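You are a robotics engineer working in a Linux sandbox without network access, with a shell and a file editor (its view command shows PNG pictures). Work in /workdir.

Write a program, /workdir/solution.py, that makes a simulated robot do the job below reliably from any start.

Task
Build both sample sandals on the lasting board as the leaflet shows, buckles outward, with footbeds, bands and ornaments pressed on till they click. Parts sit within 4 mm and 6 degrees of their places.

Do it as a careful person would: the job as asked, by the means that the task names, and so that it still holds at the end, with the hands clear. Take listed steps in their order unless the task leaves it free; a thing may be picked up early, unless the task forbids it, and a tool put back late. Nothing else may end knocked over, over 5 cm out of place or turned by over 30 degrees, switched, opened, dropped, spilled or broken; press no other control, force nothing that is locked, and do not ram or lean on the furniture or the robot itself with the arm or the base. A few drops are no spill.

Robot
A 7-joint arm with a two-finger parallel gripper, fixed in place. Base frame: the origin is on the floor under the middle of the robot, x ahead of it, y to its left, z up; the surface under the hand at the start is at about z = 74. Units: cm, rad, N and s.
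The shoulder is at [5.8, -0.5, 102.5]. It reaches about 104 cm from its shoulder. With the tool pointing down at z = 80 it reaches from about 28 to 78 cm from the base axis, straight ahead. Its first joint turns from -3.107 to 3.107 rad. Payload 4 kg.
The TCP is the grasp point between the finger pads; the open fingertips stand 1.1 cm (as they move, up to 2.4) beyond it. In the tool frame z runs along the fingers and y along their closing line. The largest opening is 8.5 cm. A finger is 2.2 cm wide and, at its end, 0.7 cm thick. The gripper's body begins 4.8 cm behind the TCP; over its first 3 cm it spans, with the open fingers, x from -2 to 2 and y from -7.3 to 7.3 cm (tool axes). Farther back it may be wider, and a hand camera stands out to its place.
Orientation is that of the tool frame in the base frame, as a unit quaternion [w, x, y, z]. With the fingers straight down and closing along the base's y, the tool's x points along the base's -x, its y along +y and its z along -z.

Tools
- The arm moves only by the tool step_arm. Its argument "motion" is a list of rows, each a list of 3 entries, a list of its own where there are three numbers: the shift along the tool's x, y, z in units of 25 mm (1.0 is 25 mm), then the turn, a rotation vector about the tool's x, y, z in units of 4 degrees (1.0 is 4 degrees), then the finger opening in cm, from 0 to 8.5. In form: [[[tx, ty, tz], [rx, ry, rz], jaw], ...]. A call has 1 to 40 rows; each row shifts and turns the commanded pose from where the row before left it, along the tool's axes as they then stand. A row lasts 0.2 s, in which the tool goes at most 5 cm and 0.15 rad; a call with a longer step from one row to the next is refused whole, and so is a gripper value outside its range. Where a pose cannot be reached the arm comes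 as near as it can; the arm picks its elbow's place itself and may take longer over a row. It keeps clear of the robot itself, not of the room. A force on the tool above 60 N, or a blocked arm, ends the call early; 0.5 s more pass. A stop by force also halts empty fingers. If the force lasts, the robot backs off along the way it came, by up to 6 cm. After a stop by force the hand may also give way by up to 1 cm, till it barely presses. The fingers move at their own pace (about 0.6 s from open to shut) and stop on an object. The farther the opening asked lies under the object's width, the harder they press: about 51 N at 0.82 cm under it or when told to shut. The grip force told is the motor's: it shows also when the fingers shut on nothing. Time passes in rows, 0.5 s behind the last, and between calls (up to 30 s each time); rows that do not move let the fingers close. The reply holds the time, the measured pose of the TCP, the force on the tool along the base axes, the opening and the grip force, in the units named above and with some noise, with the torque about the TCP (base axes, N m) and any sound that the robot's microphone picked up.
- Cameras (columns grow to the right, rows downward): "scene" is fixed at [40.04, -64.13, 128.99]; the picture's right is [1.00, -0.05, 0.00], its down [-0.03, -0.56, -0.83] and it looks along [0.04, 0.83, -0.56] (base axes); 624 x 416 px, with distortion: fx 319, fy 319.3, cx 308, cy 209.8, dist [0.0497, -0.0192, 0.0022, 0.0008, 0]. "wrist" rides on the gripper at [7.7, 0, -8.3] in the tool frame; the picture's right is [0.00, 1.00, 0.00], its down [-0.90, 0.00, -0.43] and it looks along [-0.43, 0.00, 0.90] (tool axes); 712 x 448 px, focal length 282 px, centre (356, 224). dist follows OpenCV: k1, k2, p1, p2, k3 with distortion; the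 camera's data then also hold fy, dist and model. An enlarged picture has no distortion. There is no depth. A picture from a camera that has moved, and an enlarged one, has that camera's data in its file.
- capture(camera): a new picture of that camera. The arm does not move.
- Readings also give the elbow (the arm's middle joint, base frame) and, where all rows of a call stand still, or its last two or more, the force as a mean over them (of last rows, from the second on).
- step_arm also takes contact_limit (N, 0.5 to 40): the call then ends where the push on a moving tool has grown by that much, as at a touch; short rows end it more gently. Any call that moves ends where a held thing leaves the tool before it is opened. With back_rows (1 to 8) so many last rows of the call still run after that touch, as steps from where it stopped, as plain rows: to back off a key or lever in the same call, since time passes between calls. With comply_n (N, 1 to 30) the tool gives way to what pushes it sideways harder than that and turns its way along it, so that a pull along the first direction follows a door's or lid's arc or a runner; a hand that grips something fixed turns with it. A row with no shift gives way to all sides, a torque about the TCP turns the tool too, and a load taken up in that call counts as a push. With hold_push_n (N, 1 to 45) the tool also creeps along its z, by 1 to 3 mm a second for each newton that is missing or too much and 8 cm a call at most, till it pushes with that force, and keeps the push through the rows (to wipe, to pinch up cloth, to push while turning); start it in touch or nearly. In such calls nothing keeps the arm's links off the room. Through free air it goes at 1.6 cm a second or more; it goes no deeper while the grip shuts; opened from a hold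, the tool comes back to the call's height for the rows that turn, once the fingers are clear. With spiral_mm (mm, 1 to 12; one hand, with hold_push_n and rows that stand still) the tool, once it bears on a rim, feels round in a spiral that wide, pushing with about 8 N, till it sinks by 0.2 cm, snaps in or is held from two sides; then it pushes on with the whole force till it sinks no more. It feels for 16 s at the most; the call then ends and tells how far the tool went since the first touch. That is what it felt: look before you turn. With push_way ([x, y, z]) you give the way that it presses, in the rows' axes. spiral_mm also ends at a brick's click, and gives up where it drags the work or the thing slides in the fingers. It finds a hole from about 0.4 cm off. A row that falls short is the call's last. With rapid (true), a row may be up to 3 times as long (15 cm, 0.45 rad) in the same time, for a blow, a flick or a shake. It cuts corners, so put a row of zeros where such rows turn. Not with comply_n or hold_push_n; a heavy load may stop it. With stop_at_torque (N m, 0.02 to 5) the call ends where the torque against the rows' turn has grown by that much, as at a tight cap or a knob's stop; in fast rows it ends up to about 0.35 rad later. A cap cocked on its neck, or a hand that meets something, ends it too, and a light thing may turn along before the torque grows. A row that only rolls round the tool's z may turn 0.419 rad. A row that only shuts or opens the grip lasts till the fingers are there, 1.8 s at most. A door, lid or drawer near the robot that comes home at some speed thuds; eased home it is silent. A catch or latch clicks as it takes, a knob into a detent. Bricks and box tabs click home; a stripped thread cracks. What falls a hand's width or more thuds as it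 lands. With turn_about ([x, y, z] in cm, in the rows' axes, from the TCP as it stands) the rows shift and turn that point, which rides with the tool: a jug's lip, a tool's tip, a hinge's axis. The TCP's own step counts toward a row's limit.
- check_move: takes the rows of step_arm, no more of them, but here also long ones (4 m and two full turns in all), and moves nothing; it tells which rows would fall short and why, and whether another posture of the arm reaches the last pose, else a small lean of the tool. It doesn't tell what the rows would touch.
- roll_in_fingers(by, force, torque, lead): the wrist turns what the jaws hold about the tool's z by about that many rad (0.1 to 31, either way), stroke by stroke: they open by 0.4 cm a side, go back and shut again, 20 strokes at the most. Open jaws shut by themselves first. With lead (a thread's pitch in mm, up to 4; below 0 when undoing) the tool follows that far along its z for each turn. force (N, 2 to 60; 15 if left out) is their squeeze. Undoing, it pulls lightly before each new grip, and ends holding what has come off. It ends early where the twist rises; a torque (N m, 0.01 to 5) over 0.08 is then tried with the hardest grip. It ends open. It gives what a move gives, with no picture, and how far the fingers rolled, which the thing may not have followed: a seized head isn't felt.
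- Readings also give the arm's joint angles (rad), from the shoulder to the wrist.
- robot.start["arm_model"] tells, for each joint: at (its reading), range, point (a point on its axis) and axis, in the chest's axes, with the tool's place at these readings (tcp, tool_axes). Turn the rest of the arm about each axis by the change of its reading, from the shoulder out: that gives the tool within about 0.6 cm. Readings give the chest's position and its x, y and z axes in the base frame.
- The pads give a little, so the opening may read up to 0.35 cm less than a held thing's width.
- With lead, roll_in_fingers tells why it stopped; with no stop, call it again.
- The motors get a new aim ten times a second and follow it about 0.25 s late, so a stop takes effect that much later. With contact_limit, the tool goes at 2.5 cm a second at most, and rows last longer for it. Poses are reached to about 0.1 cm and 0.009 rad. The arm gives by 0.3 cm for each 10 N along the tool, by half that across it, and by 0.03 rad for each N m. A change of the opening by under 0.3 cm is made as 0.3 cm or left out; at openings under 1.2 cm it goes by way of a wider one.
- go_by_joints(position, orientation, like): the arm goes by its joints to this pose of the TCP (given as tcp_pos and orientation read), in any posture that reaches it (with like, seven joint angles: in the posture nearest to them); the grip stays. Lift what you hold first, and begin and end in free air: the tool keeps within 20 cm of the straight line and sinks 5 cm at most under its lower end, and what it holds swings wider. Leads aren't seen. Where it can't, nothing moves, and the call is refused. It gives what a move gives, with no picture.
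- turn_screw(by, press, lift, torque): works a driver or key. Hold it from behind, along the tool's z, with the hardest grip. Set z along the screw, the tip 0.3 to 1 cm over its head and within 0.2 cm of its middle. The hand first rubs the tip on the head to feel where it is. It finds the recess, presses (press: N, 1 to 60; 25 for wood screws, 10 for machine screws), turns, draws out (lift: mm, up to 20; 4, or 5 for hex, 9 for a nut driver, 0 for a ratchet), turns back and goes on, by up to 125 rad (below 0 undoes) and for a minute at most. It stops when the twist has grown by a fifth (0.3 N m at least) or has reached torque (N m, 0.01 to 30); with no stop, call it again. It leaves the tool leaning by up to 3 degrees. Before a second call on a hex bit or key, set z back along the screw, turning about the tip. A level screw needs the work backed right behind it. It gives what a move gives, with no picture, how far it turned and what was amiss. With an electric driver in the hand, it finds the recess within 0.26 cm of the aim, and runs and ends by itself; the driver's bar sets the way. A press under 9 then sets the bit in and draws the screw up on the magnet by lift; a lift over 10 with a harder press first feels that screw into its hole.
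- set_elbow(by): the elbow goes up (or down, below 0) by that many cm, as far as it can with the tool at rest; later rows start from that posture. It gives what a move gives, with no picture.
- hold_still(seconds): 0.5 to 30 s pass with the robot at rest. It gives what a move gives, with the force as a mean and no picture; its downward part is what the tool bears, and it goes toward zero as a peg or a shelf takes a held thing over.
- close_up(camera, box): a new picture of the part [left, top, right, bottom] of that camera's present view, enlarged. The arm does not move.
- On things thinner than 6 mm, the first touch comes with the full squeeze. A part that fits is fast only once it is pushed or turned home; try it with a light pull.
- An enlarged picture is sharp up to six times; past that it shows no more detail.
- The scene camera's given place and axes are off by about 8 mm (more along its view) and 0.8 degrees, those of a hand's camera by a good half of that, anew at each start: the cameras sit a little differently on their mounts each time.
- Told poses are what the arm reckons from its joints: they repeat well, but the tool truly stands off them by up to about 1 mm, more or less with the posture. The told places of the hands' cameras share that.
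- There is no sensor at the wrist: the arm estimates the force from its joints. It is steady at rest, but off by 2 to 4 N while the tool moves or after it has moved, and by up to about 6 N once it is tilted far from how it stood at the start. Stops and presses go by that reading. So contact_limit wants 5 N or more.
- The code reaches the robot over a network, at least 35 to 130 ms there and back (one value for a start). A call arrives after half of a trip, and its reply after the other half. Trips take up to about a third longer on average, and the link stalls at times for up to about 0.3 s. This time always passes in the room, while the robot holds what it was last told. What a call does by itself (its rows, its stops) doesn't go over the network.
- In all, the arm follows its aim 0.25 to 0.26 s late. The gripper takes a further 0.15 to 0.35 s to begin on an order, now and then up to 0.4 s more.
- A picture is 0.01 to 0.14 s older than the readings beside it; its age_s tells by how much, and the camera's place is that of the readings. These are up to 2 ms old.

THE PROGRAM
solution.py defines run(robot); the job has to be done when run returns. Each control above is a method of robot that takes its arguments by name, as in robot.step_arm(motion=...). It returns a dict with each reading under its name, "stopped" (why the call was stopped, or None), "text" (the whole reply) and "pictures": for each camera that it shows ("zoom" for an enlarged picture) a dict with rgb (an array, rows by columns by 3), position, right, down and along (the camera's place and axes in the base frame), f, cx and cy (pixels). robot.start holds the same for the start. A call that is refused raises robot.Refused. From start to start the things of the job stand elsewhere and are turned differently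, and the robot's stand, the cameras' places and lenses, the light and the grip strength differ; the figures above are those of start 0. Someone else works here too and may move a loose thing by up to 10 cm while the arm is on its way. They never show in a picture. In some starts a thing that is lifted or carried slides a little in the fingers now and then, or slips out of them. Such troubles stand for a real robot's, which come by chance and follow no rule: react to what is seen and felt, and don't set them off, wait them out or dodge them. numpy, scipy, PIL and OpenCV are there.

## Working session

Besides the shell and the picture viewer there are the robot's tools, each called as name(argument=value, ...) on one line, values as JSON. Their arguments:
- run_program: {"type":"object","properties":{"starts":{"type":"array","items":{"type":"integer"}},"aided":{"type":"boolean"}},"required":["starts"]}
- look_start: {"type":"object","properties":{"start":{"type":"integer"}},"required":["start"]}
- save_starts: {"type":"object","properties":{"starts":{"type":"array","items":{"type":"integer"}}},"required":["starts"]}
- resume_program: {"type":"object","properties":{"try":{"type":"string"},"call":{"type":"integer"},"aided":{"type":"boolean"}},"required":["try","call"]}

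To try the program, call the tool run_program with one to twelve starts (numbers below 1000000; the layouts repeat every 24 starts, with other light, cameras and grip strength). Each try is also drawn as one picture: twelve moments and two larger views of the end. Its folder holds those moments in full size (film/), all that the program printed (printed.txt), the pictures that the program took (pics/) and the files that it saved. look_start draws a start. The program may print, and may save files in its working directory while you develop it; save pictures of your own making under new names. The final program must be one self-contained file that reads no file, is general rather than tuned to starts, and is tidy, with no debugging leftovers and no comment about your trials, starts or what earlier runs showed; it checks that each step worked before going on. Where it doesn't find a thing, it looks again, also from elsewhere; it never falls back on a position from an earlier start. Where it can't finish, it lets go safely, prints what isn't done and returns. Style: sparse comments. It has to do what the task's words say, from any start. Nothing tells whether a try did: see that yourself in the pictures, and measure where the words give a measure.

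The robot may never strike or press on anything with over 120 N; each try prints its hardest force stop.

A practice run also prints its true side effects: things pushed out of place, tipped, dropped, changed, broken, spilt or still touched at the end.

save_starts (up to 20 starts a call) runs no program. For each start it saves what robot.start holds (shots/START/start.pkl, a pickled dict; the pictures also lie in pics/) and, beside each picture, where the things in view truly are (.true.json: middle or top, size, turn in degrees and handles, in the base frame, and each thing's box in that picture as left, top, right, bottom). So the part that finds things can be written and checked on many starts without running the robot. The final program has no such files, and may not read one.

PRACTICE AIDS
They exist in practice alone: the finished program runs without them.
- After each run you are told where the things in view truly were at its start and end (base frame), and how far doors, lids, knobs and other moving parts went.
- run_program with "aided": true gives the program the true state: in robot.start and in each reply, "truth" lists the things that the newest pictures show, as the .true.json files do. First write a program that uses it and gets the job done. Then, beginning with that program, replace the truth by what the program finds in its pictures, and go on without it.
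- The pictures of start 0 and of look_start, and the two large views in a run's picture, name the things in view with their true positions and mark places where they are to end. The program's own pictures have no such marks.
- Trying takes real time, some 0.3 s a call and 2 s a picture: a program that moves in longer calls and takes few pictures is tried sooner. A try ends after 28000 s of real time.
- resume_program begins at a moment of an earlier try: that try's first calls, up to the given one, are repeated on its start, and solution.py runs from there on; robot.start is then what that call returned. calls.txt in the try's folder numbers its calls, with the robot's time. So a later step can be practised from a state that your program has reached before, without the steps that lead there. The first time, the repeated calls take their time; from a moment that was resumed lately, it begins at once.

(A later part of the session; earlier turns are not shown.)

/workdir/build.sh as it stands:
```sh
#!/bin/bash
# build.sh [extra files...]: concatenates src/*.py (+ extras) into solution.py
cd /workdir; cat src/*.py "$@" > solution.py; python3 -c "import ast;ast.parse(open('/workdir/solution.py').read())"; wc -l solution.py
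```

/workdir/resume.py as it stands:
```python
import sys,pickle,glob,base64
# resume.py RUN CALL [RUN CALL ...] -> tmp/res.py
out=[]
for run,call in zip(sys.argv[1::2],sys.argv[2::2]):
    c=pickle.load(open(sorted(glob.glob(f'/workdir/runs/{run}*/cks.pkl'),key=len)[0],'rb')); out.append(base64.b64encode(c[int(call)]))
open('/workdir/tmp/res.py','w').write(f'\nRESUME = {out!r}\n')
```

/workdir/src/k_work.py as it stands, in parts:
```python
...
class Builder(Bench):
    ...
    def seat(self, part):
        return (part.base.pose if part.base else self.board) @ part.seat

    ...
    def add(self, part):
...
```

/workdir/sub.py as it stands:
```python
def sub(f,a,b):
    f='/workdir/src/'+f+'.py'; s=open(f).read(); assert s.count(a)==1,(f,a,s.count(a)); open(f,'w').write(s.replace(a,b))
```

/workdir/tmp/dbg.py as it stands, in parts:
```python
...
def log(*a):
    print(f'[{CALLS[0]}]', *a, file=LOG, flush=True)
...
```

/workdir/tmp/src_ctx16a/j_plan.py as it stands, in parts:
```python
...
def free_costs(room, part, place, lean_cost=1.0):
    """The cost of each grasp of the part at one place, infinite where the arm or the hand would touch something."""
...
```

run_program(starts=[630,631,632,633,634,635,636,637,638,639,640,641])

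```text
start 630: the program ran to its end; ended at 1134 s after 595 calls; force stops 0; side effects: none; picture: runs/077_start630/film.png
truly, at the start (base frame, cm): left outsole middle [67.8, 1.4, 75.1], turned 92.0 degrees; left midsole middle [67.5, 46.5, 74.5], turned 89.0 degrees; right outsole middle [69.8, 36.4, 75.1], turned 91.0 degrees; right midsole middle [70.0, -10.1, 74.5], turned 88.0 degrees; left footbed middle [72.5, -20.6, 74.5], turned 91.0 degrees; toe band middle [52.1, -5.1, 75.0], turned 74.0 degrees; flower ornament middle [51.2, 48.6, 74.5], turned 73.0 degrees; buckle band middle [47.3, 60.9, 75.0], turned 55.0 degrees; instep band middle [61.3, -34.2, 75.1], turned -94.0 degrees; concho ornament middle [50.2, 26.1, 74.5], turned 56.0 degrees; right footbed middle [67.9, 64.4, 74.5], turned 177.0 degrees; toe band middle [43.3, 50.5, 75.0], turned -54.0 degrees; flower ornament middle [44.1, -7.2, 74.5], turned 155.0 degrees; buckle band middle [52.7, -27.1, 75.0], turned 10.0 degrees; instep band middle [53.0, 36.0, 75.1], turned -146.0 degrees; concho ornament middle [52.2, 53.8, 74.5], turned -102.0 degrees
truly, at the end (base frame, cm): left outsole middle [67.1, 12.8, 76.7], turned 90.0 degrees; left midsole middle [67.2, 12.8, 76.9], turned 90.0 degrees; right outsole middle [67.0, 23.3, 76.7], turned 90.0 degrees; right midsole middle [67.0, 23.3, 76.9], turned 89.0 degrees; left footbed middle [67.1, 12.8, 78.0], turned 90.0 degrees; toe band middle [60.5, 13.0, 79.8], turned -90.0 degrees; flower ornament middle [60.5, 13.0, 81.8], turned 45.0 degrees; buckle band middle [64.4, 12.7, 80.1], turned 90.0 degrees; instep band middle [68.3, 12.7, 80.8], turned -90.0 degrees; concho ornament middle [68.3, 12.7, 83.8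], turned 71.0 degrees; right footbed middle [67.0, 23.3, 78.0], turned 89.0 degrees; toe band middle [60.4, 23.1, 79.8], turned 89.0 degrees; flower ornament middle [60.4, 23.1, 81.8], turned -136.0 degrees; buckle band middle [64.2, 23.5, 80.1], turned 90.0 degrees; instep band middle [68.2, 23.4, 80.8], turned 89.0 degrees; concho ornament middle [68.2, 23.4, 83.8], turned -128.0 degrees
left instep band: the arm stopped on its way: the held thing left the tool; the commanded pose is now the measured one
left buckle band: it is not where it was
Both sandals are built.

start 631: the program ran to its end; ended at 973 s after 552 calls; force stops 0; side effects: none; picture: runs/077_start631/film.png
truly, at the start (base frame, cm): left outsole middle [73.4, 1.5, 75.1], turned 92.0 degrees; left midsole middle [66.6, 48.7, 74.5], turned 91.0 degrees; right outsole middle [68.0, 35.5, 75.1], turned 88.0 degrees; right midsole middle [72.0, -9.5, 74.5], turned 84.0 degrees; left footbed middle [62.4, -19.8, 74.5], turned 88.0 degrees; toe band middle [52.4, 0.5, 76.0], turned 98.0 degrees; flower ornament middle [49.7, 22.3, 74.5], turned 73.0 degrees; buckle band middle [49.9, 46.2, 75.0], turned -82.0 degrees; instep band middle [55.5, -32.7, 75.1], turned 143.0 degrees; concho ornament middle [49.8, 16.6, 74.5], turned 160.0 degrees; right footbed middle [67.8, 58.2, 74.5], turned 90.0 degrees; toe band middle [53.0, 35.2, 75.0], turned 63.0 degrees; flower ornament middle [53.7, -10.1, 74.5], turned 123.0 degrees; buckle band middle [72.2, -30.3, 75.0], turned 79.0 degrees; instep band middle [63.9, 70.3, 75.1], turned 95.0 degrees; concho ornament middle [49.8, 27.0, 74.5], turned 90.0 degrees
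truly, at the end (base frame, cm): left outsole middle [67.1, 12.8, 76.7], turned 90.0 degrees; left midsole middle [67.1, 12.8, 76.9], turned 90.0 degrees; right outsole middle [67.2, 23.2, 76.7], turned 90.0 degrees; right midsole middle [67.2, 23.2, 76.9], turned 90.0 degrees; left footbed middle [67.1, 12.8, 78.0], turned 90.0 degrees; toe band middle [60.5, 13.1, 79.8], turned 90.0 degrees; flower ornament middle [60.5, 13.1, 81.8], turned 45.0 degrees; buckle band middle [64.3, 12.7, 80.1], turned 90.0 degrees; instep band middle [68.3, 12.7, 80.8], turned 90.0 degrees; concho ornament middle [68.3, 12.7, 83.8], turned 115.0 degrees; right footbed middle [67.2, 23.2, 78.0], turned 90.0 degrees; toe band middle [60.5, 23.1, 79.8], turned 90.0 degrees; flower ornament middle [60.5, 23.1, 81.8], turned -135.0 degrees; buckle band middle [64.4, 23.4, 80.1], turned 89.0 degrees; instep band middle [68.3, 23.4, 80.8], turned 89.0 degrees; concho ornament middle [68.3, 23.4, 83.8], turned 109.0 degrees
Both sandals are built.

start 632: the program ran to its end; ended at 1126 s after 636 calls; force stops 0; side effects: none; picture: runs/077_start632/film.png
truly, at the start (base frame, cm): left outsole middle [69.3, 4.9, 75.1], turned 88.0 degrees; left midsole middle [68.4, 50.0, 74.5], turned 92.0 degrees; right outsole middle [67.5, 40.1, 75.1], turned 92.0 degrees; right midsole middle [65.8, -5.7, 74.5], turned 93.0 degrees; left footbed middle [67.8, -15.7, 74.5], turned 90.0 degrees; toe band middle [52.1, 6.4, 75.0], turned 147.0 degrees; flower ornament middle [49.5, 24.1, 74.5], turned 9.0 degrees; buckle band middle [41.9, 60.0, 75.0], turned 6.0 degrees; instep band middle [68.6, -30.3, 75.1], turned 52.0 degrees; concho ornament middle [50.3,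 14.0, 74.5], turned 77.0 degrees; right footbed middle [63.8, 63.4, 74.5], turned 85.0 degrees; toe band middle [46.6, 48.8, 75.0], turned 178.0 degrees; flower ornament middle [51.3, 30.4, 74.5], turned 89.0 degrees; buckle band middle [43.3, -4.2, 75.0], turned -135.0 degrees; instep band middle [35.1, 49.1, 75.1], turned -84.0 degrees; concho ornament middle [52.9, 46.9, 74.5], turned -62.0 degrees
truly, at the end (base frame, cm): left outsole middle [67.1, 17.7, 76.7], turned 90.0 degrees; left midsole middle [67.1, 17.8, 76.9], turned 91.0 degrees; right outsole middle [67.1, 28.3, 76.7], turned 90.0 degrees; right midsole middle [67.1, 28.3, 76.9], turned 89.0 degrees; left footbed middle [67.1, 17.7, 78.0], turned 91.0 degrees; toe band middle [60.5, 17.9, 79.8], turned 91.0 degrees; flower ornament middle [60.5, 17.9, 81.8], turned 1.0 degrees; buckle band middle [64.4, 17.6, 80.1], turned 91.0 degrees; instep band middle [68.3, 17.6, 80.8], turned 91.0 degrees; concho ornament middle [68.3, 17.6, 83.8], turned 38.0 degrees; right footbed middle [67.1, 28.3, 77.9], turned 89.0 degrees; toe band middle [60.5, 28.2, 79.8], turned 89.0 degrees; flower ornament middle [60.5, 28.2, 81.8], turned 89.0 degrees; buckle band middle [64.3, 28.5, 80.0], turned 89.0 degrees; instep band middle [68.3, 28.5, 80.8], turned 89.0 degrees; concho ornament middle [68.3, 28.5, 83.8], turned -58.0 degrees
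left midsole: the fingers missed it
Both sandals are built.

start 633: the program ran to its end; ended at 990 s after 548 calls; force stops 0; side effects: none; picture: runs/077_start633/film.png
truly, at the start (base frame, cm): left outsole middle [72.1, -5.2, 75.1], turned 92.0 degrees; left midsole middle [63.7, 41.6, 74.5], turned 94.0 degrees; right outsole middle [73.1, 30.9, 75.1], turned 93.0 degrees; right midsole middle [69.1, -15.8, 74.5], turned 86.0 degrees; left footbed middle [61.1, -39.5, 74.5], turned -97.0 degrees; toe band middle [53.8, -4.4, 75.0], turned -67.0 degrees; flower ornament middle [56.1, 28.9, 74.5], turned 77.0 degrees; buckle band middle [40.6, 46.9, 75.0], turned -95.0 degrees; instep band middle [73.5, -25.9, 75.1], turned -12.0 degrees; concho ornament middle [51.2, 2.4, 74.5], turned -94.0 degrees; right footbed middle [73.8, 60.8, 74.5], turned 30.0 degrees; toe band middle [48.3, 49.3, 75.0], turned -88.0 degrees; flower ornament middle [50.2, 18.9, 74.5], turned 112.0 degrees; buckle band middle [50.9, -13.8, 75.0], turned -174.0 degrees; instep band middle [50.4, 57.3, 75.1], turned 1.0 degrees; concho ornament middle [51.1, 33.3, 74.5], turned -172.0 degrees
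truly, at the end (base frame, cm): left outsole middle [67.0, 7.7, 76.7], turned 90.0 degrees; left midsole middle [67.0, 7.7, 76.9], turned 90.0 degrees; right outsole middle [67.2, 18.2, 76.7], turned 90.0 degrees; right midsole middle [67.2, 18.2, 76.9], turned 90.0 degrees; left footbed middle [67.0, 7.7, 78.0], turned 91.0 degrees; toe band middle [60.4, 7.9, 79.8], turned 90.0 degrees; flower ornament middle [60.4, 7.9, 81.8], turned 46.0 degrees; buckle band middle [64.3, 7.6, 80.1], turned 91.0 degrees; instep band middle [68.2, 7.6, 80.8], turned 91.0 degrees; concho ornament middle [68.2, 7.6, 83.8], turned -89.0 degrees; right footbed middle [67.2, 18.2, 78.0], turned 90.0 degrees; toe band middle [60.5, 18.0, 79.8], turned 90.0 degrees; flower ornament middle [60.5, 18.0, 81.8], turned 90.0 degrees; buckle band middle [64.4, 18.4, 80.1], turned 90.0 degrees; instep band middle [68.3, 18.4, 80.8], turned 90.0 degrees; concho ornament middle [68.3, 18.4, 83.8], turned -167.0 degrees
left outsole: it is not where it was
Both sandals are built.

start 634: the program ran to its end; ended at 1402 s after 2261 calls; force stops 0; side effects: none; picture: runs/077_start634/film.png
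truly, at the start (base frame, cm): left outsole middle [67.5, -0.9, 75.1], turned 91.0 degrees; left midsole middle [70.9, 48.9, 74.5], turned 110.0 degrees; right outsole middle [70.0, 34.8, 75.1], turned 87.0 degrees; right midsole middle [70.4, -14.2, 74.5], turned 89.0 degrees; left footbed middle [77.6, -29.7, 74.5], turned 79.0 degrees; toe band middle [51.4, -4.9, 75.0], turned -15.0 degrees; flower ornament middle [51.0, 13.3, 74.5], turned 99.0 degrees; buckle band middle [44.9, 50.2, 75.0], turned -167.0 degrees; instep band middle [55.8, -24.4, 75.1], turned -101.0 degrees; concho ornament middle [50.6, -13.5, 74.5], turned -180.0 degrees; right footbed middle [58.0, 67.6, 74.5], turned -59.0 degrees; toe band middle [54.2, 36.4, 75.0], turned -79.0 degrees; flower ornament middle [50.3, 1.5, 74.5], turned 73.0 degrees; buckle band middle [42.4, -7.2, 75.0], turned -152.0 degrees; instep band middle [52.9, 46.2, 75.1], turned -172.0 degrees; concho ornament middle [50.2, 25.2, 74.5], turned 89.0 degrees
truly, at the end (base frame, cm): left outsole middle [67.2, 12.7, 76.7], turned 90.0 degrees; left midsole middle [67.1, 12.8, 76.9], turned 90.0 degrees; right outsole middle [67.2, 23.2, 76.7], turned 90.0 degrees; right midsole middle [67.1, 23.2, 76.9], turned 90.0 degrees; left footbed middle [67.2, 12.7, 78.0], turned 90.0 degrees; toe band middle [60.5, 12.9, 79.8], turned -89.0 degrees; flower ornament middle [60.5, 12.9, 81.8], turned 90.0 degrees; buckle band middle [64.4, 12.6, 80.1], turned 90.0 degrees; instep band middle [68.3, 12.6, 80.8], turned 90.0 degrees; concho ornament middle [68.3, 12.6, 83.8], turned -116.0 degrees; right footbed middle [67.2, 23.2, 78.0], turned 90.0 degrees; toe band middle [60.5, 23.0, 79.8], turned 90.0 degrees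; flower ornament middle [60.5, 23.0, 81.8], turned -180.0 degrees; buckle band middle [64.4, 23.3, 80.1], turned 90.0 degrees; instep band middle [68.3, 23.4, 80.8], turned 90.0 degrees; concho ornament middle [68.3, 23.4, 83.8], turned 112.0 degrees
left outsole: it is not where it was
left outsole: the arm stopped on its way: the held thing left the tool; the commanded pose is now the measured one
right concho: the arm stopped in row 5: the held thing left the tool; the commanded pose is now the measured one
Both sandals are built.

start 635: the program ran to its end; ended at 1038 s after 581 calls; force stops 0; side effects: none; picture: runs/077_start635/film.png
truly, at the start (base frame, cm): left outsole middle [70.3, -0.2, 75.1], turned 92.0 degrees; left midsole middle [66.8, 46.8, 74.5], turned 93.0 degrees; right outsole middle [73.3, 36.9, 75.1], turned 91.0 degrees; right midsole middle [70.3, -10.3, 74.5], turned 89.0 degrees; left footbed middle [70.8, -27.3, 74.5], turned 143.0 degrees; toe band middle [44.3, -9.0, 75.0], turned 75.0 degrees; flower ornament middle [50.1, 29.0, 74.5], turned 92.0 degrees; buckle band middle [53.8, 56.9, 75.0], turned -175.0 degrees; instep band middle [53.6, -25.4, 75.1], turned -152.0 degrees; concho ornament middle [51.2, 9.8, 74.5], turned 172.0 degrees; right footbed middle [71.8, 59.8, 74.5], turned -107.0 degrees; toe band middle [50.5, 35.1, 76.0], turned 105.0 degrees; flower ornament middle [55.0, 3.7, 74.5], turned -33.0 degrees; buckle band middle [52.9, -13.1, 75.0], turned 70.0 degrees; instep band middle [39.5, 52.0, 75.1], turned 175.0 degrees; concho ornament middle [45.7, 47.0, 74.5], turned 21.0 degrees
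truly, at the end (base frame, cm): left outsole middle [66.9, 12.8, 76.7], turned 90.0 degrees; left midsole middle [67.0, 12.8, 76.9], turned 91.0 degrees; right outsole middle [67.1, 23.3, 76.7], turned 90.0 degrees; right midsole middle [67.1, 23.3, 76.9], turned 90.0 degrees; left footbed middle [66.9, 12.8, 78.0], turned 91.0 degrees; toe band middle [60.3, 12.9, 79.8], turned 91.0 degrees; flower ornament middle [60.3, 12.9, 81.8], turned 91.0 degrees; buckle band middle [64.2, 12.6, 80.1], turned 91.0 degrees; instep band middle [68.1, 12.7, 80.8], turned 91.0 degrees; concho ornament middle [68.1, 12.7, 83.8], turned -154.0 degrees; right footbed middle [67.1, 23.3, 78.0], turned 90.0 degrees; toe band middle [60.5, 23.1, 79.8], turned 90.0 degrees; flower ornament middle [60.5, 23.1, 81.8], turned -45.0 degrees; buckle band middle [64.4, 23.4, 80.1], turned 90.0 degrees; instep band middle [68.3, 23.4, 80.8], turned 90.0 degrees; concho ornament middle [68.3, 23.4, 83.8], turned 10.0 degrees
Both sandals are built.

start 636: the program ran to its end; ended at 1145 s after 650 calls; force stops 0; side effects: none; picture: runs/077_start636/film.png
truly, at the start (base frame, cm): left outsole middle [61.8, 6.6, 75.1], turned 91.0 degrees; left midsole middle [62.5, 51.5, 74.5], turned 89.0 degrees; right outsole middle [64.5, 40.7, 75.1], turned 85.0 degrees; right midsole middle [63.8, -3.8, 74.5], turned 85.0 degrees; left footbed middle [66.3, -22.1, 74.5], turned -118.0 degrees; toe band middle [47.5, 6.3, 76.0], turned 89.0 degrees; flower ornament middle [45.1, 26.0, 74.5], turned 103.0 degrees; buckle band middle [44.9, 55.4, 75.0], turned -60.0 degrees; instep band middle [46.5, -3.6, 75.1], turned -142.0 degrees; concho ornament middle [46.9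, 39.6, 74.5], turned -87.0 degrees; right footbed middle [64.5, 61.9, 74.5], turned 87.0 degrees; toe band middle [46.1, 47.2, 75.0], turned -4.0 degrees; flower ornament middle [45.2, 13.7, 74.5], turned 53.0 degrees; buckle band middle [38.9, -3.3, 75.0], turned -90.0 degrees; instep band middle [58.9, 74.2, 75.1], turned 10.0 degrees; concho ornament middle [46.2, 34.9, 74.5], turned 77.0 degrees
truly, at the end (base frame, cm): left outsole middle [62.0, 17.8, 76.7], turned 89.0 degrees; left midsole middle [62.1, 17.8, 76.9], turned 89.0 degrees; right outsole middle [62.1, 28.2, 76.7], turned 90.0 degrees; right midsole middle [62.1, 28.2, 76.9], turned 89.0 degrees; left footbed middle [62.0, 17.8, 78.0], turned 89.0 degrees; toe band middle [55.4, 18.1, 79.8], turned 89.0 degrees; flower ornament middle [55.4, 18.1, 81.8], turned 89.0 degrees; buckle band middle [59.2, 17.7, 80.1], turned 89.0 degrees; instep band middle [63.2, 17.6, 80.8], turned 89.0 degrees; concho ornament middle [63.2, 17.6, 83.8], turned -104.0 degrees; right footbed middle [62.1, 28.2, 78.0], turned 90.0 degrees; toe band middle [55.5, 28.0, 79.8], turned 89.0 degrees; flower ornament middle [55.5, 28.0, 81.8], turned 44.0 degrees; buckle band middle [59.3, 28.4, 80.1], turned 90.0 degrees; instep band middle [63.3, 28.3, 80.8], turned -91.0 degrees; concho ornament middle [63.3, 28.3, 83.8], turned 76.0 degrees
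left outsole: it cannot be put on as it is held
left outsole: it is not where it was
right instep band: the arm stopped on its way: the held thing left the tool; the commanded pose is now the measured one
Both sandals are built.

start 637: the program ran to its end; ended at 1095 s after 610 calls; force stops 0; side effects: none; picture: runs/077_start637/film.png
truly, at the start (base frame, cm): left outsole middle [69.3, -4.6, 75.1], turned 95.0 degrees; left midsole middle [67.5, 41.5, 74.5], turned 89.0 degrees; right outsole middle [68.5, 31.3, 75.1], turned 94.0 degrees; right midsole middle [72.8, -15.5, 74.5], turned -95.0 degrees; left footbed middle [78.6, -32.2, 74.5], turned -124.0 degrees; flower ornament middle [50.8, 8.6, 74.5], turned -109.0 degrees; buckle band middle [39.0, 50.8, 75.0], turned -176.0 degrees; instep band middle [58.4, -38.0, 75.1], turned 31.0 degrees; concho ornament middle [52.2, -11.6, 74.5], turned -20.0 degrees; right footbed middle [67.9, 58.9, 74.5], turned -157.0 degrees; toe band middle [41.0, 39.2, 75.0], turned -51.0 degrees; flower ornament middle [52.3, -3.3, 74.5], turned 6.0 degrees; buckle band middle [54.7, -25.9, 75.0], turned -124.0 degrees; instep band middle [51.8, 43.3, 75.1], turned 131.0 degrees; concho ornament middle [52.1, 30.1, 74.5], turned 84.0 degrees; leaflet middle [37.2, 12.6, 87.3], turned 90.0 degrees
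truly, at the end (base frame, cm): left outsole middle [67.2, 7.7, 76.7], turned 90.0 degrees; left midsole middle [67.2, 7.7, 76.9], turned 90.0 degrees; right outsole middle [66.9, 18.2, 76.7], turned 90.0 degrees; right midsole middle [67.0, 18.2, 76.9], turned 90.0 degrees; left footbed middle [67.2, 7.7, 78.0], turned 91.0 degrees; toe band middle [60.5, 7.8, 79.8], turned 91.0 degrees; flower ornament middle [60.5, 7.8, 81.8], turned -89.0 degrees; buckle band middle [64.4, 7.5, 80.1], turned 91.0 degrees; instep band middle [68.3, 7.6, 80.8], turned 91.0 degrees; concho ornament middle [68.3, 7.6, 83.8], turned 41.0 degrees; right footbed middle [66.9, 18.2, 78.0], turned 90.0 degrees; toe band middle [60.3, 18.0, 79.8], turned 90.0 degrees; flower ornament middle [60.3, 18.0, 81.8], turned 135.0 degrees; buckle band middle [64.2, 18.3, 80.1], turned 90.0 degrees; instep band middle [68.1, 18.4, 80.8], turned 90.0 degrees; concho ornament middle [68.1, 18.4, 83.8], turned 70.0 degrees
right concho: the fingers missed it
Both sandals are built.

start 638: the program ran to its end; ended at 1115 s after 612 calls; force stops 0; side effects: none; picture: runs/077_start638/film.png
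truly, at the start (base frame, cm): left outsole middle [68.0, -4.4, 75.1], turned 93.0 degrees; left midsole middle [70.4, 41.8, 74.5], turned 92.0 degrees; right outsole middle [72.5, 31.4, 75.1], turned 88.0 degrees; right midsole middle [71.0, -17.2, 74.5], turned 91.0 degrees; left footbed middle [78.9, -34.2, 74.5], turned -125.0 degrees; toe band middle [46.3, -11.4, 75.0], turned -11.0 degrees; flower ornament middle [54.7, 39.0, 74.5], turned 175.0 degrees; buckle band middle [54.6, 29.8, 75.0], turned 98.0 degrees; instep band middle [61.9, -32.2, 75.1], turned -87.0 degrees; concho ornament middle [49.7, 1.3, 74.5], turned 14.0 degrees; right footbed middle [72.6, 58.0, 74.5], turned -134.0 degrees; toe band middle [55.0, 51.3, 75.0], turned -166.0 degrees; flower ornament middle [51.0, 12.1, 74.5], turned 108.0 degrees; buckle band middle [54.8, -16.0, 75.0], turned -10.0 degrees; instep band middle [42.6, 49.1, 75.1], turned -90.0 degrees; concho ornament middle [49.8, 20.0, 74.5], turned 84.0 degrees
truly, at the end (base frame, cm): left outsole middle [67.0, 7.8, 76.7], turned 90.0 degrees; left midsole middle [67.1, 7.8, 76.9], turned 90.0 degrees; right outsole middle [67.1, 18.3, 76.7], turned 90.0 degrees; right midsole middle [67.0, 18.3, 76.9], turned 90.0 degrees; left footbed middle [67.0, 7.8, 78.0], turned 90.0 degrees; toe band middle [60.4, 8.1, 79.8], turned 90.0 degrees; flower ornament middle [60.4, 8.1, 81.8], turned 135.0 degrees; buckle band middle [64.3, 7.7, 80.1], turned 90.0 degrees; instep band middle [68.2, 7.6, 80.8], turned 90.0 degrees; concho ornament middle [68.2, 7.6, 83.8], turned 2.0 degrees; right footbed middle [67.1, 18.3, 78.0], turned 90.0 degrees; toe band middle [60.5, 18.1, 79.8], turned 90.0 degrees; flower ornament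 middle [60.5, 18.1, 81.8], turned 135.0 degrees; buckle band middle [64.3, 18.5, 80.1], turned 90.0 degrees; instep band middle [68.3, 18.5, 80.8], turned 90.0 degrees; concho ornament middle [68.3, 18.5, 83.8], turned 97.0 degrees
right outsole: the fingers missed it
Both sandals are built.

start 639: the program ran to its end; ended at 1086 s after 593 calls; force stops 0; side effects: none; picture: runs/077_start639/film.png
truly, at the start (base frame, cm): left outsole middle [73.0, 0.6, 75.1], turned 90.0 degrees; left midsole middle [75.3, 44.8, 74.5], turned 87.0 degrees; right outsole middle [68.2, 34.2, 75.1], turned 88.0 degrees; right midsole middle [68.7, -10.0, 74.5], turned 88.0 degrees; left footbed middle [71.8, -23.4, 74.5], turned -95.0 degrees; toe band middle [52.2, -9.0, 75.0], turned -156.0 degrees; flower ornament middle [49.7, 26.4, 74.5], turned -11.0 degrees; buckle band middle [57.0, 48.1, 75.0], turned 63.0 degrees; instep band middle [55.0, -22.5, 75.1], turned 62.0 degrees; concho ornament middle [56.4, 0.6, 74.5], turned 124.0 degrees; right footbed middle [44.4, 64.3, 74.5], turned -113.0 degrees; toe band middle [53.2, 36.4, 75.0], turned 42.0 degrees; flower ornament middle [49.5, 12.1, 74.5], turned 76.0 degrees; buckle band middle [42.7, -9.1, 75.0], turned -165.0 degrees; instep band middle [67.1, 60.4, 75.1], turned 118.0 degrees; concho ornament middle [50.9, 43.4, 74.5], turned -123.0 degrees
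truly, at the end (base frame, cm): left outsole middle [67.2, 12.7, 76.7], turned 91.0 degrees; left midsole middle [67.2, 12.7, 76.9], turned 91.0 degrees; right outsole middle [67.1, 23.3, 76.7], turned 90.0 degrees; right midsole middle [67.1, 23.3, 76.9], turned 90.0 degrees; left footbed middle [67.2, 12.7, 78.0], turned 91.0 degrees; toe band middle [60.5, 12.8, 79.8], turned -89.0 degrees; flower ornament middle [60.5, 12.8, 81.8], turned -44.0 degrees; buckle band middle [64.4, 12.5, 80.1], turned 91.0 degrees; instep band middle [68.4, 12.6, 80.8], turned -89.0 degrees; concho ornament middle [68.4, 12.6, 83.8], turned 110.0 degrees; right footbed middle [67.1, 23.3, 78.0], turned 90.0 degrees; toe band middle [60.5, 23.1, 79.8], turned 90.0 degrees; flower ornament middle [60.5, 23.1, 81.8], turned 90.0 degrees; buckle band middle [64.4, 23.5, 80.1], turned 89.0 degrees; instep band middle [68.3, 23.5, 80.8], turned 90.0 degrees; concho ornament middle [68.3, 23.5, 83.8], turned -170.0 degrees
Both sandals are built.

start 640: the program ran to its end; ended at 1615 s after 831 calls; force stops 0; side effects: none; picture: runs/077_start640/film.png
truly, at the start (base frame, cm): left outsole middle [65.0, 10.6, 75.1], turned 97.0 degrees; left midsole middle [65.1, 61.4, 74.5], turned 92.0 degrees; right outsole middle [69.5, 45.9, 75.1], turned -87.0 degrees; right midsole middle [63.8, -0.7, 74.5], turned 85.0 degrees; left footbed middle [65.9, -19.1, 74.5], turned 180.0 degrees; toe band middle [37.4, 3.2, 75.0], turned 165.0 degrees; flower ornament middle [48.5, 51.8, 74.5], turned -35.0 degrees; buckle band middle [41.3, 61.5, 75.0], turned 39.0 degrees; instep band middle [54.2, -14.5, 75.1], turned 99.0 degrees; concho ornament middle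 [50.0, 8.5, 74.5], turned -176.0 degrees; right footbed middle [52.4, 73.9, 74.5], turned 81.0 degrees; toe band middle [50.6, 42.8, 75.0], turned 158.0 degrees; flower ornament middle [47.1, 2.3, 74.5], turned 38.0 degrees; buckle band middle [46.2, -7.5, 75.0], turned -104.0 degrees; instep band middle [28.3, 65.6, 75.1], turned -167.0 degrees; concho ornament middle [55.2, 47.4, 74.5], turned -21.0 degrees
truly, at the end (base frame, cm): left outsole middle [62.1, 22.8, 76.7], turned 90.0 degrees; left midsole middle [62.1, 22.9, 76.9], turned 90.0 degrees; right outsole middle [62.1, 33.2, 76.7], turned 90.0 degrees; right midsole middle [62.1, 33.2, 76.9], turned 90.0 degrees; left footbed middle [62.1, 22.8, 78.0], turned 90.0 degrees; toe band middle [55.5, 23.1, 79.8], turned 90.0 degrees; flower ornament middle [55.5, 23.1, 81.8], turned -141.0 degrees; buckle band middle [59.4, 22.7, 80.1], turned 90.0 degrees; instep band middle [63.3, 22.7, 80.8], turned -91.0 degrees; concho ornament middle [63.3, 22.7, 83.8], turned -134.0 degrees; right footbed middle [62.1, 33.2, 78.0], turned 89.0 degrees; toe band middle [55.5, 33.0, 79.8], turned 89.0 degrees; flower ornament middle [55.5, 33.0, 81.8], turned 135.0 degrees; buckle band middle [59.3, 33.3, 80.1], turned 90.0 degrees; instep band middle [63.3, 33.3, 80.8], turned 89.0 degrees; concho ornament middle [63.3, 33.3, 83.8], turned -46.0 degrees
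left footbed: the arm stopped on its way: the held thing left the tool; the commanded pose is now the measured one
left flower: the arm stopped on its way: the held thing left the tool; the commanded pose is now the measured one
left flower: the arm stopped in row 2: the held thing left the tool; the commanded pose is now the measured one
Both sandals are built.

start 641: the program ran to its end; ended at 1134 s after 609 calls; force stops 0; side effects: none; picture: runs/077_start641/film.png
truly, at the start (base frame, cm): left outsole middle [71.3, 5.5, 75.1], turned 91.0 degrees; left midsole middle [70.2, 50.5, 74.5], turned 92.0 degrees; right outsole middle [72.5, 40.3, 75.1], turned -90.0 degrees; right midsole middle [67.9, -5.0, 74.5], turned 85.0 degrees; left footbed middle [66.1, -23.2, 74.5], turned 18.0 degrees; toe band middle [51.7, -1.5, 75.0], turned -148.0 degrees; flower ornament middle [50.1, 31.5, 74.5], turned 119.0 degrees; buckle band middle [35.0, 51.0, 75.0], turned 61.0 degrees; instep band middle [53.8, -22.6, 75.1], turned 60.0 degrees; concho ornament middle [57.0, 5.3, 74.5], turned -144.0 degrees; right footbed middle [64.3, 65.5, 74.5], turned 101.0 degrees; toe band middle [55.7, 42.4, 75.0], turned -175.0 degrees; flower ornament middle [50.9, 24.4, 74.5], turned 106.0 degrees; buckle band middle [42.1, -3.8, 75.0], turned -23.0 degrees; instep band middle [36.4, 66.9, 75.1], turned 23.0 degrees; concho ornament middle [51.8, 52.3, 74.5], turned 140.0 degrees
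truly, at the end (base frame, cm): left outsole middle [67.1, 17.8, 76.7], turned 90.0 degrees; left midsole middle [67.1, 17.9, 76.9], turned 90.0 degrees; right outsole middle [67.1, 28.3, 76.7], turned 90.0 degrees; right midsole middle [67.1, 28.2, 76.9], turned 90.0 degrees; left footbed middle [67.1, 17.8, 78.0], turned 90.0 degrees; toe band middle [60.5, 18.0, 79.8], turned 90.0 degrees; flower ornament middle [60.5, 18.0, 81.8], turned 90.0 degrees; buckle band middle [64.4, 17.7, 80.1], turned 90.0 degrees; instep band middle [68.3, 17.7, 80.8], turned -90.0 degrees; concho ornament middle [68.3, 17.7, 83.8], turned -100.0 degrees; right footbed middle [67.1, 28.3, 78.0], turned 90.0 degrees; toe band middle [60.5, 28.0, 79.8], turned 90.0 degrees; flower ornament middle [60.5, 28.0, 81.8], turned 90.0 degrees; buckle band middle [64.4, 28.4, 80.1], turned 90.0 degrees; instep band middle [68.3, 28.4, 80.8], turned 90.0 degrees; concho ornament middle [68.3, 28.4, 83.8], turned 130.0 degrees
left midsole: the fingers missed it
Both sandals are built.
```

```bash
cd /workdir; awk '{print $4}' runs/077_start634/calls.txt | uniq -c | sort -rn | head -5; grep -v "swing\|step_arm" runs/077_start634/log.txt | cut -c1-170 | awk -F'[][]' '{ if ($2-p>40) {print prev; print $0; print "--"}; p=$2; prev=$0}' | head -30
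```

```text
     12 step_arm
     12 step_arm
     12 step_arm
     12 step_arm
     12 close_up
```

```bash
cd /workdir && grep -n "left flower" runs/077_start640/log.txt | head -30; awk '/advance left flower/{f=1} /advance right flower/{f=0} f' runs/077_start640/log.txt | grep -v swing | sed 's/joints allow a turn.*z of: \[[^]]*\]//' | cut -c1-150 | tail -60
```

```text
59:[39] identify left flower (48.42,51.78,74.00 y99.9 t0.0) 1.0
867:[577] advance left flower (48.42,51.78,74.00 y99.9 t0.0) direct 0.0 here 0.0 final 0.0
882:[586] CHECKPOINT left flower
891:[593] identify left flower (51.42,42.32,74.00 y131.4 t0.0) 0.81
902:[601] study left flower [51.39, 42.34, 75.0] [595, 597, 599, 601] (51.41,42.33,74.92 y-93.5 t179.8) 0.95
904:[601] advance left flower (51.41,42.33,74.92 y-93.5 t179.8) direct inf here 0.0 final 0.0
921:[612] CHECKPOINT left flower
930:[619] identify left flower (52.41,45.93,74.00 y115.3 t0.0) 0.81
941:[627] study left flower [52.4, 45.99, 75.0] [621, 623, 625, 627] (52.38,45.95,74.86 y160.2 t177.8) 0.96
943:[627] advance left flower (52.38,45.95,74.86 y160.2 t177.8) direct inf here 0.02 final 0.0
962:[641] CHECKPOINT left flower
971:[648] identify left flower (51.98,46.19,74.00 y115.1 t0.0) 0.78
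982:[656] study left flower [52.01, 46.16, 75.0] [650, 652, 654, 656] (52.00,46.17,74.80 y-155.1 t179.0) 0.96
984:[656] advance left flower (52.00,46.17,74.80 y-155.1 t179.0) direct inf here 0.0 final 0.0
1003:[670] CHECKPOINT left flower
1012:[677] identify left flower (52.00,45.86,74.00 y115.0 t0.0) 0.8
1023:[685] study left flower [52.06, 45.88, 75.0] [679, 681, 683, 685] (52.02,45.87,74.95 y-155.0 t179.6) 0.97
1025:[685] advance left flower (52.02,45.87,74.95 y-155.0 t179.6) direct inf here 0.0 final 0.0
1048:[701] CHECKPOINT left flower
1068:[716] study left flower [61.99, 2.43, 75.0] [710, 712, 714, 716] (62.12,2.50,75.24 y-168.5 t78.4) 0.84
1070:[716] advance left flower (62.12,2.50,75.24 y-168.5 t78.4) direct 2.55 here 0.94 final 0.0
1103:[737] CHECKPOINT left flower
1150:[761] check left flower [-0.15 -0.10 0.08 | -0.0 -0.0 39.3] 0.97
1229:[823] check left flower [-0.10 -0.08 -0.04 | 0.0 0.1 39.5] 0.95
[688] view 134
[688] sight (52.02,45.87,74.95 y-155.0 t179.6) (52.04,45.93,74.95 y-155.2 t179.6) 0.95
[689]     step_arm 1  [51.01, 46.86, 82.19] F [-0.6, -0.6, 1.2] gap 4.03 0.0  
[690]     step_arm 14 {'contact_limit': 6} [51.07, 46.79, 76.72] F [-0.6, -0.4, 1.1] gap 4.03 0.0  
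[691]     step_arm 3  [51.05, 46.82, 76.74] F [-0.2, -0.5, 0.4] gap 2.39 36.7  mean force: [-0.42, -0.33, 0.77] 
[692]     step_arm 5  [51.02, 46.79, 83.16] F [-0.1, -0.8, -1.1] gap 2.39 36.3  
[692] put down (62.09,2.35,75.27 y-15.0 t90.0)
[692] go_by_joints REFUSED it found no way there; nothing moved
[696] view 135
[696] in hand 0 [-0.01 0.02 0.04 | -0.1 -0.7 0.1] 0.9
[697]     step_arm 2  [62.56, 4.11, 79.67] F [-1.0, -0.5, 0.3] gap 2.39 36.7  
[698]     step_arm 7 {'contact_limit': 6} [62.58, 4.09, 77.21] F [-0.9, -0.8, 1.2] gap 2.39 36.3  
[699]     step_arm 6 {'contact_limit': 6} [62.58, 4.08, 76.59] F [-1.2, -1.1, 3.3] gap 2.39 36.5  
[700]     step_arm 3  [62.58, 4.07, 76.48] F [-0.8, -1.0, 1.3] gap 4.0 0.0  mean force: [-0.86, -0.95, 1.76] 
[701]     step_arm 4  [62.52, 4.1, 83.01] F [-1.1, 0.2, 0.5] gap 4.0 0.3  
[701] CHECKPOINT left flower
[702]     step_arm 3  [62.53, 4.1, 82.99] F [-1.3, 0.0, 0.5] gap 8.53 0.0  mean force: [-1.31, 0.15, 0.52] 
[704] view 136
[706] view 137
[706] board [0.03 0.03 -0.00 | 0.0 0.0 0.1] 1.0
[708] view 138
[708] identify None None 0
[708] peaks ([62.1, 2.2], 0.46)
[710] view 139
[712] view 140
[714] view 141
[716] view 142
[716] fallen (np.float64(0.2), np.float64(0.84), np.float64(1.19)) (np.float64(0.2), np.float64(0.83), np.float64(1.19)) (np.float64(0.23), np.float64
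[716] study left flower [61.99, 2.43, 75.0] [710, 712, 714, 716] (62.12,2.50,75.24 y-168.5 t78.4) 0.84
[716] CHECKPOINT study
[716] advance left flower (62.12,2.50,75.24 y-168.5 t78.4) direct 2.55 here 0.94 final 0.0
[716] pick [ 0.42 -1.02  2.69] width 2.55 lean 36.0
[717]     step_arm 3  [64.86, 2.6, 91.16] F [-1.1, -0.3, -0.4] gap 4.03 0.2  mean force: [-1.19, -0.46, -0.35] 
[719] view 143
[719] sight (62.12,2.50,75.24 y-168.5 t78.4) (62.14,2.44,75.24 y-168.9 t78.4) 0.94
[720]     step_arm 1  [61.5, 0.16, 82.4] F [0.7, 0.1, 1.1] gap 4.03 0.1  
[721]     step_arm 14 {'contact_limit': 6} [61.52, 0.19, 76.82] F [0.0, 0.3, 1.8] gap 4.03 0.1  
[722]     step_arm 3  [61.52, 0.19, 76.83] F [0.1, 0.5, 1.8] gap 2.6 33.4  mean force: [0.15, 0.37, 1.76] 
[723]     step_arm 5  [61.53, 0.22, 83.37] F [0.1, 0.7, 0.5] gap 2.6 32.8  
[723] hover [-4.6 -0.  -0.7]
[727] view 144
[727] in hand 1 [-0.09 0.13 0.11 | 3.4 0.4 4.7] 0.92
[727] base (55.38,23.05,77.87 y-90.2 t0.2) [-0.09 -0.10 0.04 | 0.0 0.0 -0.1] 0.94
[728]     step_arm 2  [54.32, 23.47, 87.64] F [1.0, 1.2, 0.0] gap 2.57 32.8  
[729]     step_arm 7 {'contact_limit': 6} [54.3, 23.48, 85.0] F [0.5, 0.5, 0.2] gap 2.57 33.2  
[730] view 145
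[730] in hand 0 [0.07 0.03 -0.02 | 0.4 -0.1 0.3] 0.89
[731]     step_arm 2  [54.32, 23.49, 85.03] F [0.7, 0.6, 0.1] gap 2.57 32.4  mean force: [0.62, 0.52, 0.14] 
[732]     step_arm 9 {'contact_limit': 6} [54.38, 23.51, 84.14] F [-1.2, -0.2, 4.9] gap 2.57 33.1  
[732] touched [0.07 0.02 0.14]
[733]     step_arm 3  [54.35, 23.48, 84.03] F [-1.6, -1.1, 10.8] gap 2.57 32.9   heard: snap
[734]     step_arm 1  [54.37, 23.5, 84.07] F [-0.3, 0.6, 0.4] gap 2.57 32.7  
[734] guided [0.06 0.01 0.07]
[735]     step_arm 3  [54.38, 23.52, 84.08] F [-0.5, 0.7, 0.2] gap 4.03 0.1  mean force: [-0.44, 0.64, 0.26] 
[736]     step_arm 4  [54.32, 23.46, 90.53] F [0.6, 0.6, -0.3] gap 4.03 0.1  
[737] view 146
[737] inspect [0.01 0.01 0.00 | -0.1 0.1 44.9] 0.67
[737] inspect [-0.01 0.03 -0.01 | 0.0 0.1 40.0] 0.98
[737] miss 0.15 0.01 True
[737] CHECKPOINT left flower
```

```bash
cd /workdir && awk '{print $4}' runs/077_start634/calls.txt | sort | uniq -c; awk '{print $4}' runs/077_start633/calls.txt | sort | uniq -c; sed -n 1,60p src/g_eyes.py; grep -c view runs/077_start634/log.txt
```

```text
    120 capture
   1585 close_up
    163 go_by_joints
    392 step_arm
      9 capture
     94 close_up
    122 go_by_joints
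    322 step_arm


# ---------------------------------------------------------------- taking pictures

EXPOSURES = 12


def dark_share(picture):
    return (np.max(picture['rgb'], -1) < 14).mean()


class Eyes:
    """The wrist camera: where to look from, and how it really sits on the hand."""

    def __init__(self, arm):
        self.arm, self.correction = arm, np.eye(4)
        self.hard_light = dark_share(arm.robot.start['pictures']['scene']) > 0.12
        self.lens = arm.robot.start['pictures']['wrist']
        self.size = np.array(self.lens['rgb'].shape[1::-1])
        self.mount = inv(arm.tool) @ told_camera(self.lens)

    def pixels(self, points):
        """Where points, given in the tool frame, appear in the whole picture."""
        q = apply(inv(self.mount @ self.correction), points)
        return self.lens['f'] * q[..., :2] / np.maximum(q[..., 2:], 0.1) + [self.lens['cx'], self.lens['cy']]

    def misses(self, points):
        """Which points, given in the tool frame, are out of the picture or behind the hand."""
        pixels = self.pixels(points)
        outside = ((pixels < 10) | (pixels > self.size - 10)).any(-1)
        return outside | behind_hand(self.mount[:3, 3], points, self.arm.gap)

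    def look(self, points=None):
        """A picture from here, enlarged on the points if there are any."""
        zoom = 1
        if points is not None:
            pixels = np.clip(self.pixels(apply(inv(self.arm.tool), points)), 0, self.size)
            low, high = pixels.min(0), pixels.max(0)
            zoom = min(5, *(self.size / (high - low + 1)))
        box = None
        if zoom >= 1.1:
            half = self.size / zoom / 2
            middle = np.clip((low + high) / 2, half, self.size - half)
            box = np.round(np.r_[middle - half, middle + half]).astype(int).tolist()
        pictures = [self.shoot(box)]
        # What lies in deep shadow drowns in the grain of a single picture.
        if self.hard_light and dark_share(pictures[0]) > 0.03:
            pictures += [self.shoot(box) for _ in range(EXPOSURES - 1)]
        # The arm steers by its own reading of the TCP, but the picture tells its axes more finely.
        tool = pose((told_camera(pictures[-1]) @ inv(self.mount))[:3, :3], self.arm.tool[:3, 3])
        return View(pictures, tool, self.mount, self.correction, self.arm.gap)

    def shoot(self, box):
        if box is None:
            return self.arm.robot.capture(camera='wrist')['pictures']['wrist']
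        return self.arm.robot.close_up(camera='wrist', box=box)['pictures']['zoom']

    def viewpoints(self, room, points, distance, yaw=None, avoid=()):
        """Tool poses that show the points from about that distance and, as far as may be, from above; best first."""
        middle, mount = (points.min(0) + points.max(0)) / 2, self.mount
143
```

```bash
cd /workdir && cat > tmp/o3.py <<'E'
import glob,re,numpy as np
rows=[]
for d in sorted(glob.glob('runs/0[4-7][0-9]_start*')):
    try: L=open(d+'/log.txt').read().split('\n')
    except: continue
    cur=None; g={}; seen=set()
    for l in L:
        m=re.match(r'\[\d+\] advance (left|right) (\w+)',l)
        if m: cur=(m[1],m[2])
        m=re.match(r'\[\d+\] pick \[(.*)\] width (.*) lean (.*)',l)
        if m and cur: g[cur]=([float(x) for x in m[1].split()],float(m[2]),float(m[3]))
        m=re.match(r'\[\d+\] check (left|right) flower \[(.*)\|(.*)\] (.*)',l)
        if m and m[1] not in seen and (m[1],'flower') in g:
            seen.add(m[1]); a=float(m[3].split()[2]); e=(a+22.5)%45-22.5
            p,w,lean=g[m[1],'flower']
            rows.append((abs(round(e,1)),d[5:],m[1],round(np.hypot(p[0],p[1]),2),w,lean))
rows.sort(reverse=True)
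print(len(rows))
for r in rows[:25]: print(*r)
lean=[r for r in rows if r[3]>0.5]
print('leaning',len(lean),[(r[0],r[3],r[4]) for r in lean])
E
python3 tmp/o3.py; sed -n 80,135p src/j_plan.py
```

```text
280
5.7 077_start640 left 1.1 2.55 36.0
1.5 073_start610 left 0.0 2.55 0.0
1.1 077_start639 left 0.0 2.55 -0.0
1.1 056_start515 right 0.0 2.7 -0.0
1.1 056_start512 left 0.0 2.7 -0.0
1.0 066_start554 right 0.11 2.7 -14.0
1.0 066_start548 right 0.0 2.7 -0.0
1.0 066_start1110 right 0.05 2.7 -7.0
1.0 045_start71 right 0.0 2.7 -0.0
1.0 045_start63 left 0.0 2.7 -0.0
0.9 077_start635 left 0.0 2.55 -0.0
0.9 073_start609 left 0.0 2.55 -0.0
0.9 071_start621 left 0.0 2.7 -0.0
0.9 071_start606 left 0.0 2.7 0.0
0.9 058_start536 left 0.0 2.7 -0.0
0.8 077_start634 right 0.05 2.55 -7.0
0.8 071_start621 right 0.0 2.7 -0.0
0.8 071_start601 left 0.0 2.7 -0.0
0.8 067_start571 left 0.0 2.7 -0.0
0.8 067_start561 left 0.0 2.7 0.0
0.8 066_start553 right 0.0 2.7 -0.0
0.8 057_start520 left 0.0 2.7 -0.0
0.8 056_start508 left 0.0 2.7 0.0
0.8 056_start507 left 0.0 2.7 0.0
0.8 055_start305 left 0.0 2.7 -0.0
leaning 1 [(5.7, np.float64(1.1), 2.55)]
            costs.append(cost[best])
            cost[np.linalg.norm(spots - spots[best], axis=1) < 8] = np.inf
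    return np.array(places).reshape(-1, 4, 4), np.array(costs)


def plan_transfer(room, part, here, final, edge):
    """The first move on the cheapest way to the part's seat: a grasp, and where to put it down (None: on its seat).

    here and final are the costs of the grasps where the part lies and on its seat. With no way, the grasp is None.
    """
    if (here + final).min() < REGRASP_COST + final.min() + 0.7:
        return (here + final).argmin(), None
    if not np.isfinite(here).any() or not np.isfinite(final).any():
        return None, None
    places, extra = spare_places(room, part, edge)
    there, checked = reach_costs(part, places)[:, part.twins].min(1), np.zeros(len(places), bool)
    for _ in range(400):
        holding, resting = [final], []
        for _ in range(3 * (len(places) > 0)):
            resting.append((there + holding[-1]).min(1) + extra + REGRASP_COST)
            holding.append((there + resting[-1][:, None]).min(0))
        totals = here + np.array(holding)
        stops, first = np.unravel_index(totals.argmin(), totals.shape)
        if np.isinf(totals.min()):
            break
        way, grasp = [], first
        for left in range(stops - 1, -1, -1):
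            way.append((there[:, grasp] + resting[left]).argmin())
            grasp = (there[way[-1]] + holding[left]).argmin()
        if not way:
            return first, None
        if checked[way].all():
            turned = free_costs(room, part, places[way[0]])[part.twins[:, first]].argmin()
            return first, places[way[0]] @ part.symmetries[turned]
        for k in way:
            there[k], checked[k] = free_costs(room, part, places[k])[part.twins].min(0), True
    return None, None


def fingertip_poses(point, yaws):
    """Tool poses, upright ones first, that set the nearly shut fingertips on a point of a level surface."""
    lean, yaw = grid(np.radians(sorted(range(-42, 61, 3), key=abs)), yaws).T
    R = pointing_down(yaw, lean)
    tools = pose(R, point + 1.1 * np.sign(lean)[:, None] * R[..., 0] - fingertip(PRESS_GAP) * R[..., 2])
    return tools[joints_for(tools)[1] > 0]


def first_allowed(room, tools, gap, moves, load=None):
    """The first of the tool poses from which each of the moves leads to a free pose."""
    for some in np.array_split(tools, len(tools) // 40 + 1):
        for move in moves:
            some = some[room.allows(shift(*move) @ some, gap, load)]
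        if len(some):
            return some[0]
    return None
```

```bash
cd /workdir && cat > tmp/ed.py <<'E'
import sys; sys.path.insert(0,'/workdir')
from sub import sub
sub('k_work', '''        final = free_costs(room, part, self.seat(part), 2.0)[part.twins].min(0)
''', '''        # Held at a slant, a flower turns in the fingers.
        final = free_costs(room, part, self.seat(part), 15.0 if part.kind == 'flower' else 2.0)[part.twins].min(0)
''')
E
python3 tmp/ed.py && python3 resume.py 077_start640 701 && ./build.sh tmp/dbg.py tmp/res.py
```

```text
2501 solution.py
```

resume_program(try="077_start640", call=701)

```text
start 640: the program ran to its end; ended at 2477 s after 441 calls; force stops 0; side effects: none; picture: runs/078_start640/film.png
truly, at the start (base frame, cm): left outsole middle [65.0, 10.6, 75.1], turned 97.0 degrees; left midsole middle [65.1, 61.4, 74.5], turned 92.0 degrees; right outsole middle [69.5, 45.9, 75.1], turned -87.0 degrees; right midsole middle [63.8, -0.7, 74.5], turned 85.0 degrees; left footbed middle [65.9, -19.1, 74.5], turned 180.0 degrees; toe band middle [37.4, 3.2, 75.0], turned 165.0 degrees; flower ornament middle [48.5, 51.8, 74.5], turned -35.0 degrees; buckle band middle [41.3, 61.5, 75.0], turned 39.0 degrees; instep band middle [54.2, -14.5, 75.1], turned 99.0 degrees; concho ornament middle [50.0, 8.5, 74.5], turned -176.0 degrees; right footbed middle [52.4, 73.9, 74.5], turned 81.0 degrees; toe band middle [50.6, 42.8, 75.0], turned 158.0 degrees; flower ornament middle [47.1, 2.3, 74.5], turned 38.0 degrees; buckle band middle [46.2, -7.5, 75.0], turned -104.0 degrees; instep band middle [28.3, 65.6, 75.1], turned -167.0 degrees; concho ornament middle [55.2, 47.4, 74.5], turned -21.0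 degrees
truly, at the end (base frame, cm): left outsole middle [62.1, 22.8, 76.7], turned 90.0 degrees; left midsole middle [62.1, 22.7, 76.9], turned 90.0 degrees; right outsole middle [62.0, 33.1, 76.7], turned 90.0 degrees; right midsole middle [62.1, 33.2, 76.9], turned 90.0 degrees; left footbed middle [63.4, 29.8, 77.9], turned 87.0 degrees; toe band middle [63.6, -3.8, 76.0], turned -153.0 degrees; flower ornament middle [52.8, 24.4, 77.9], turned -90.0 degrees; buckle band middle [59.2, 22.7, 79.6], turned 90.0 degrees; instep band middle [63.5, 22.7, 80.4], turned -90.0 degrees; concho ornament middle [63.5, 22.7, 83.3], turned -132.0 degrees; right footbed middle [61.5, 41.0, 76.0], turned 99.0 degrees; toe band middle [47.7, 43.0, 75.0], turned 140.0 degrees; flower ornament middle [47.1, 2.3, 74.5], turned 38.0 degrees; buckle band middle [59.3, 33.4, 80.2], turned 89.0 degrees; instep band middle [68.2, 36.2, 78.2], turned 87.0 degrees; concho ornament middle [65.2, 37.0, 77.2], turned -31.0 degrees
left flower: it was not found
left flower: it was not found
left flower: it was not found
left flower: it was not found
Traceback (most recent call last):
  File "solution.py", line 2437, in run
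    builder.add(part)
    ~~~~~~~~~~~^^^^^^
  File "solution.py", line 1979, in add
    raise Trouble(f'the {part.name} would not go on')
<run_path>.Trouble: the left flower would not go on
Stopped: the left flower would not go on.
Not done: left flower, right flower.
```

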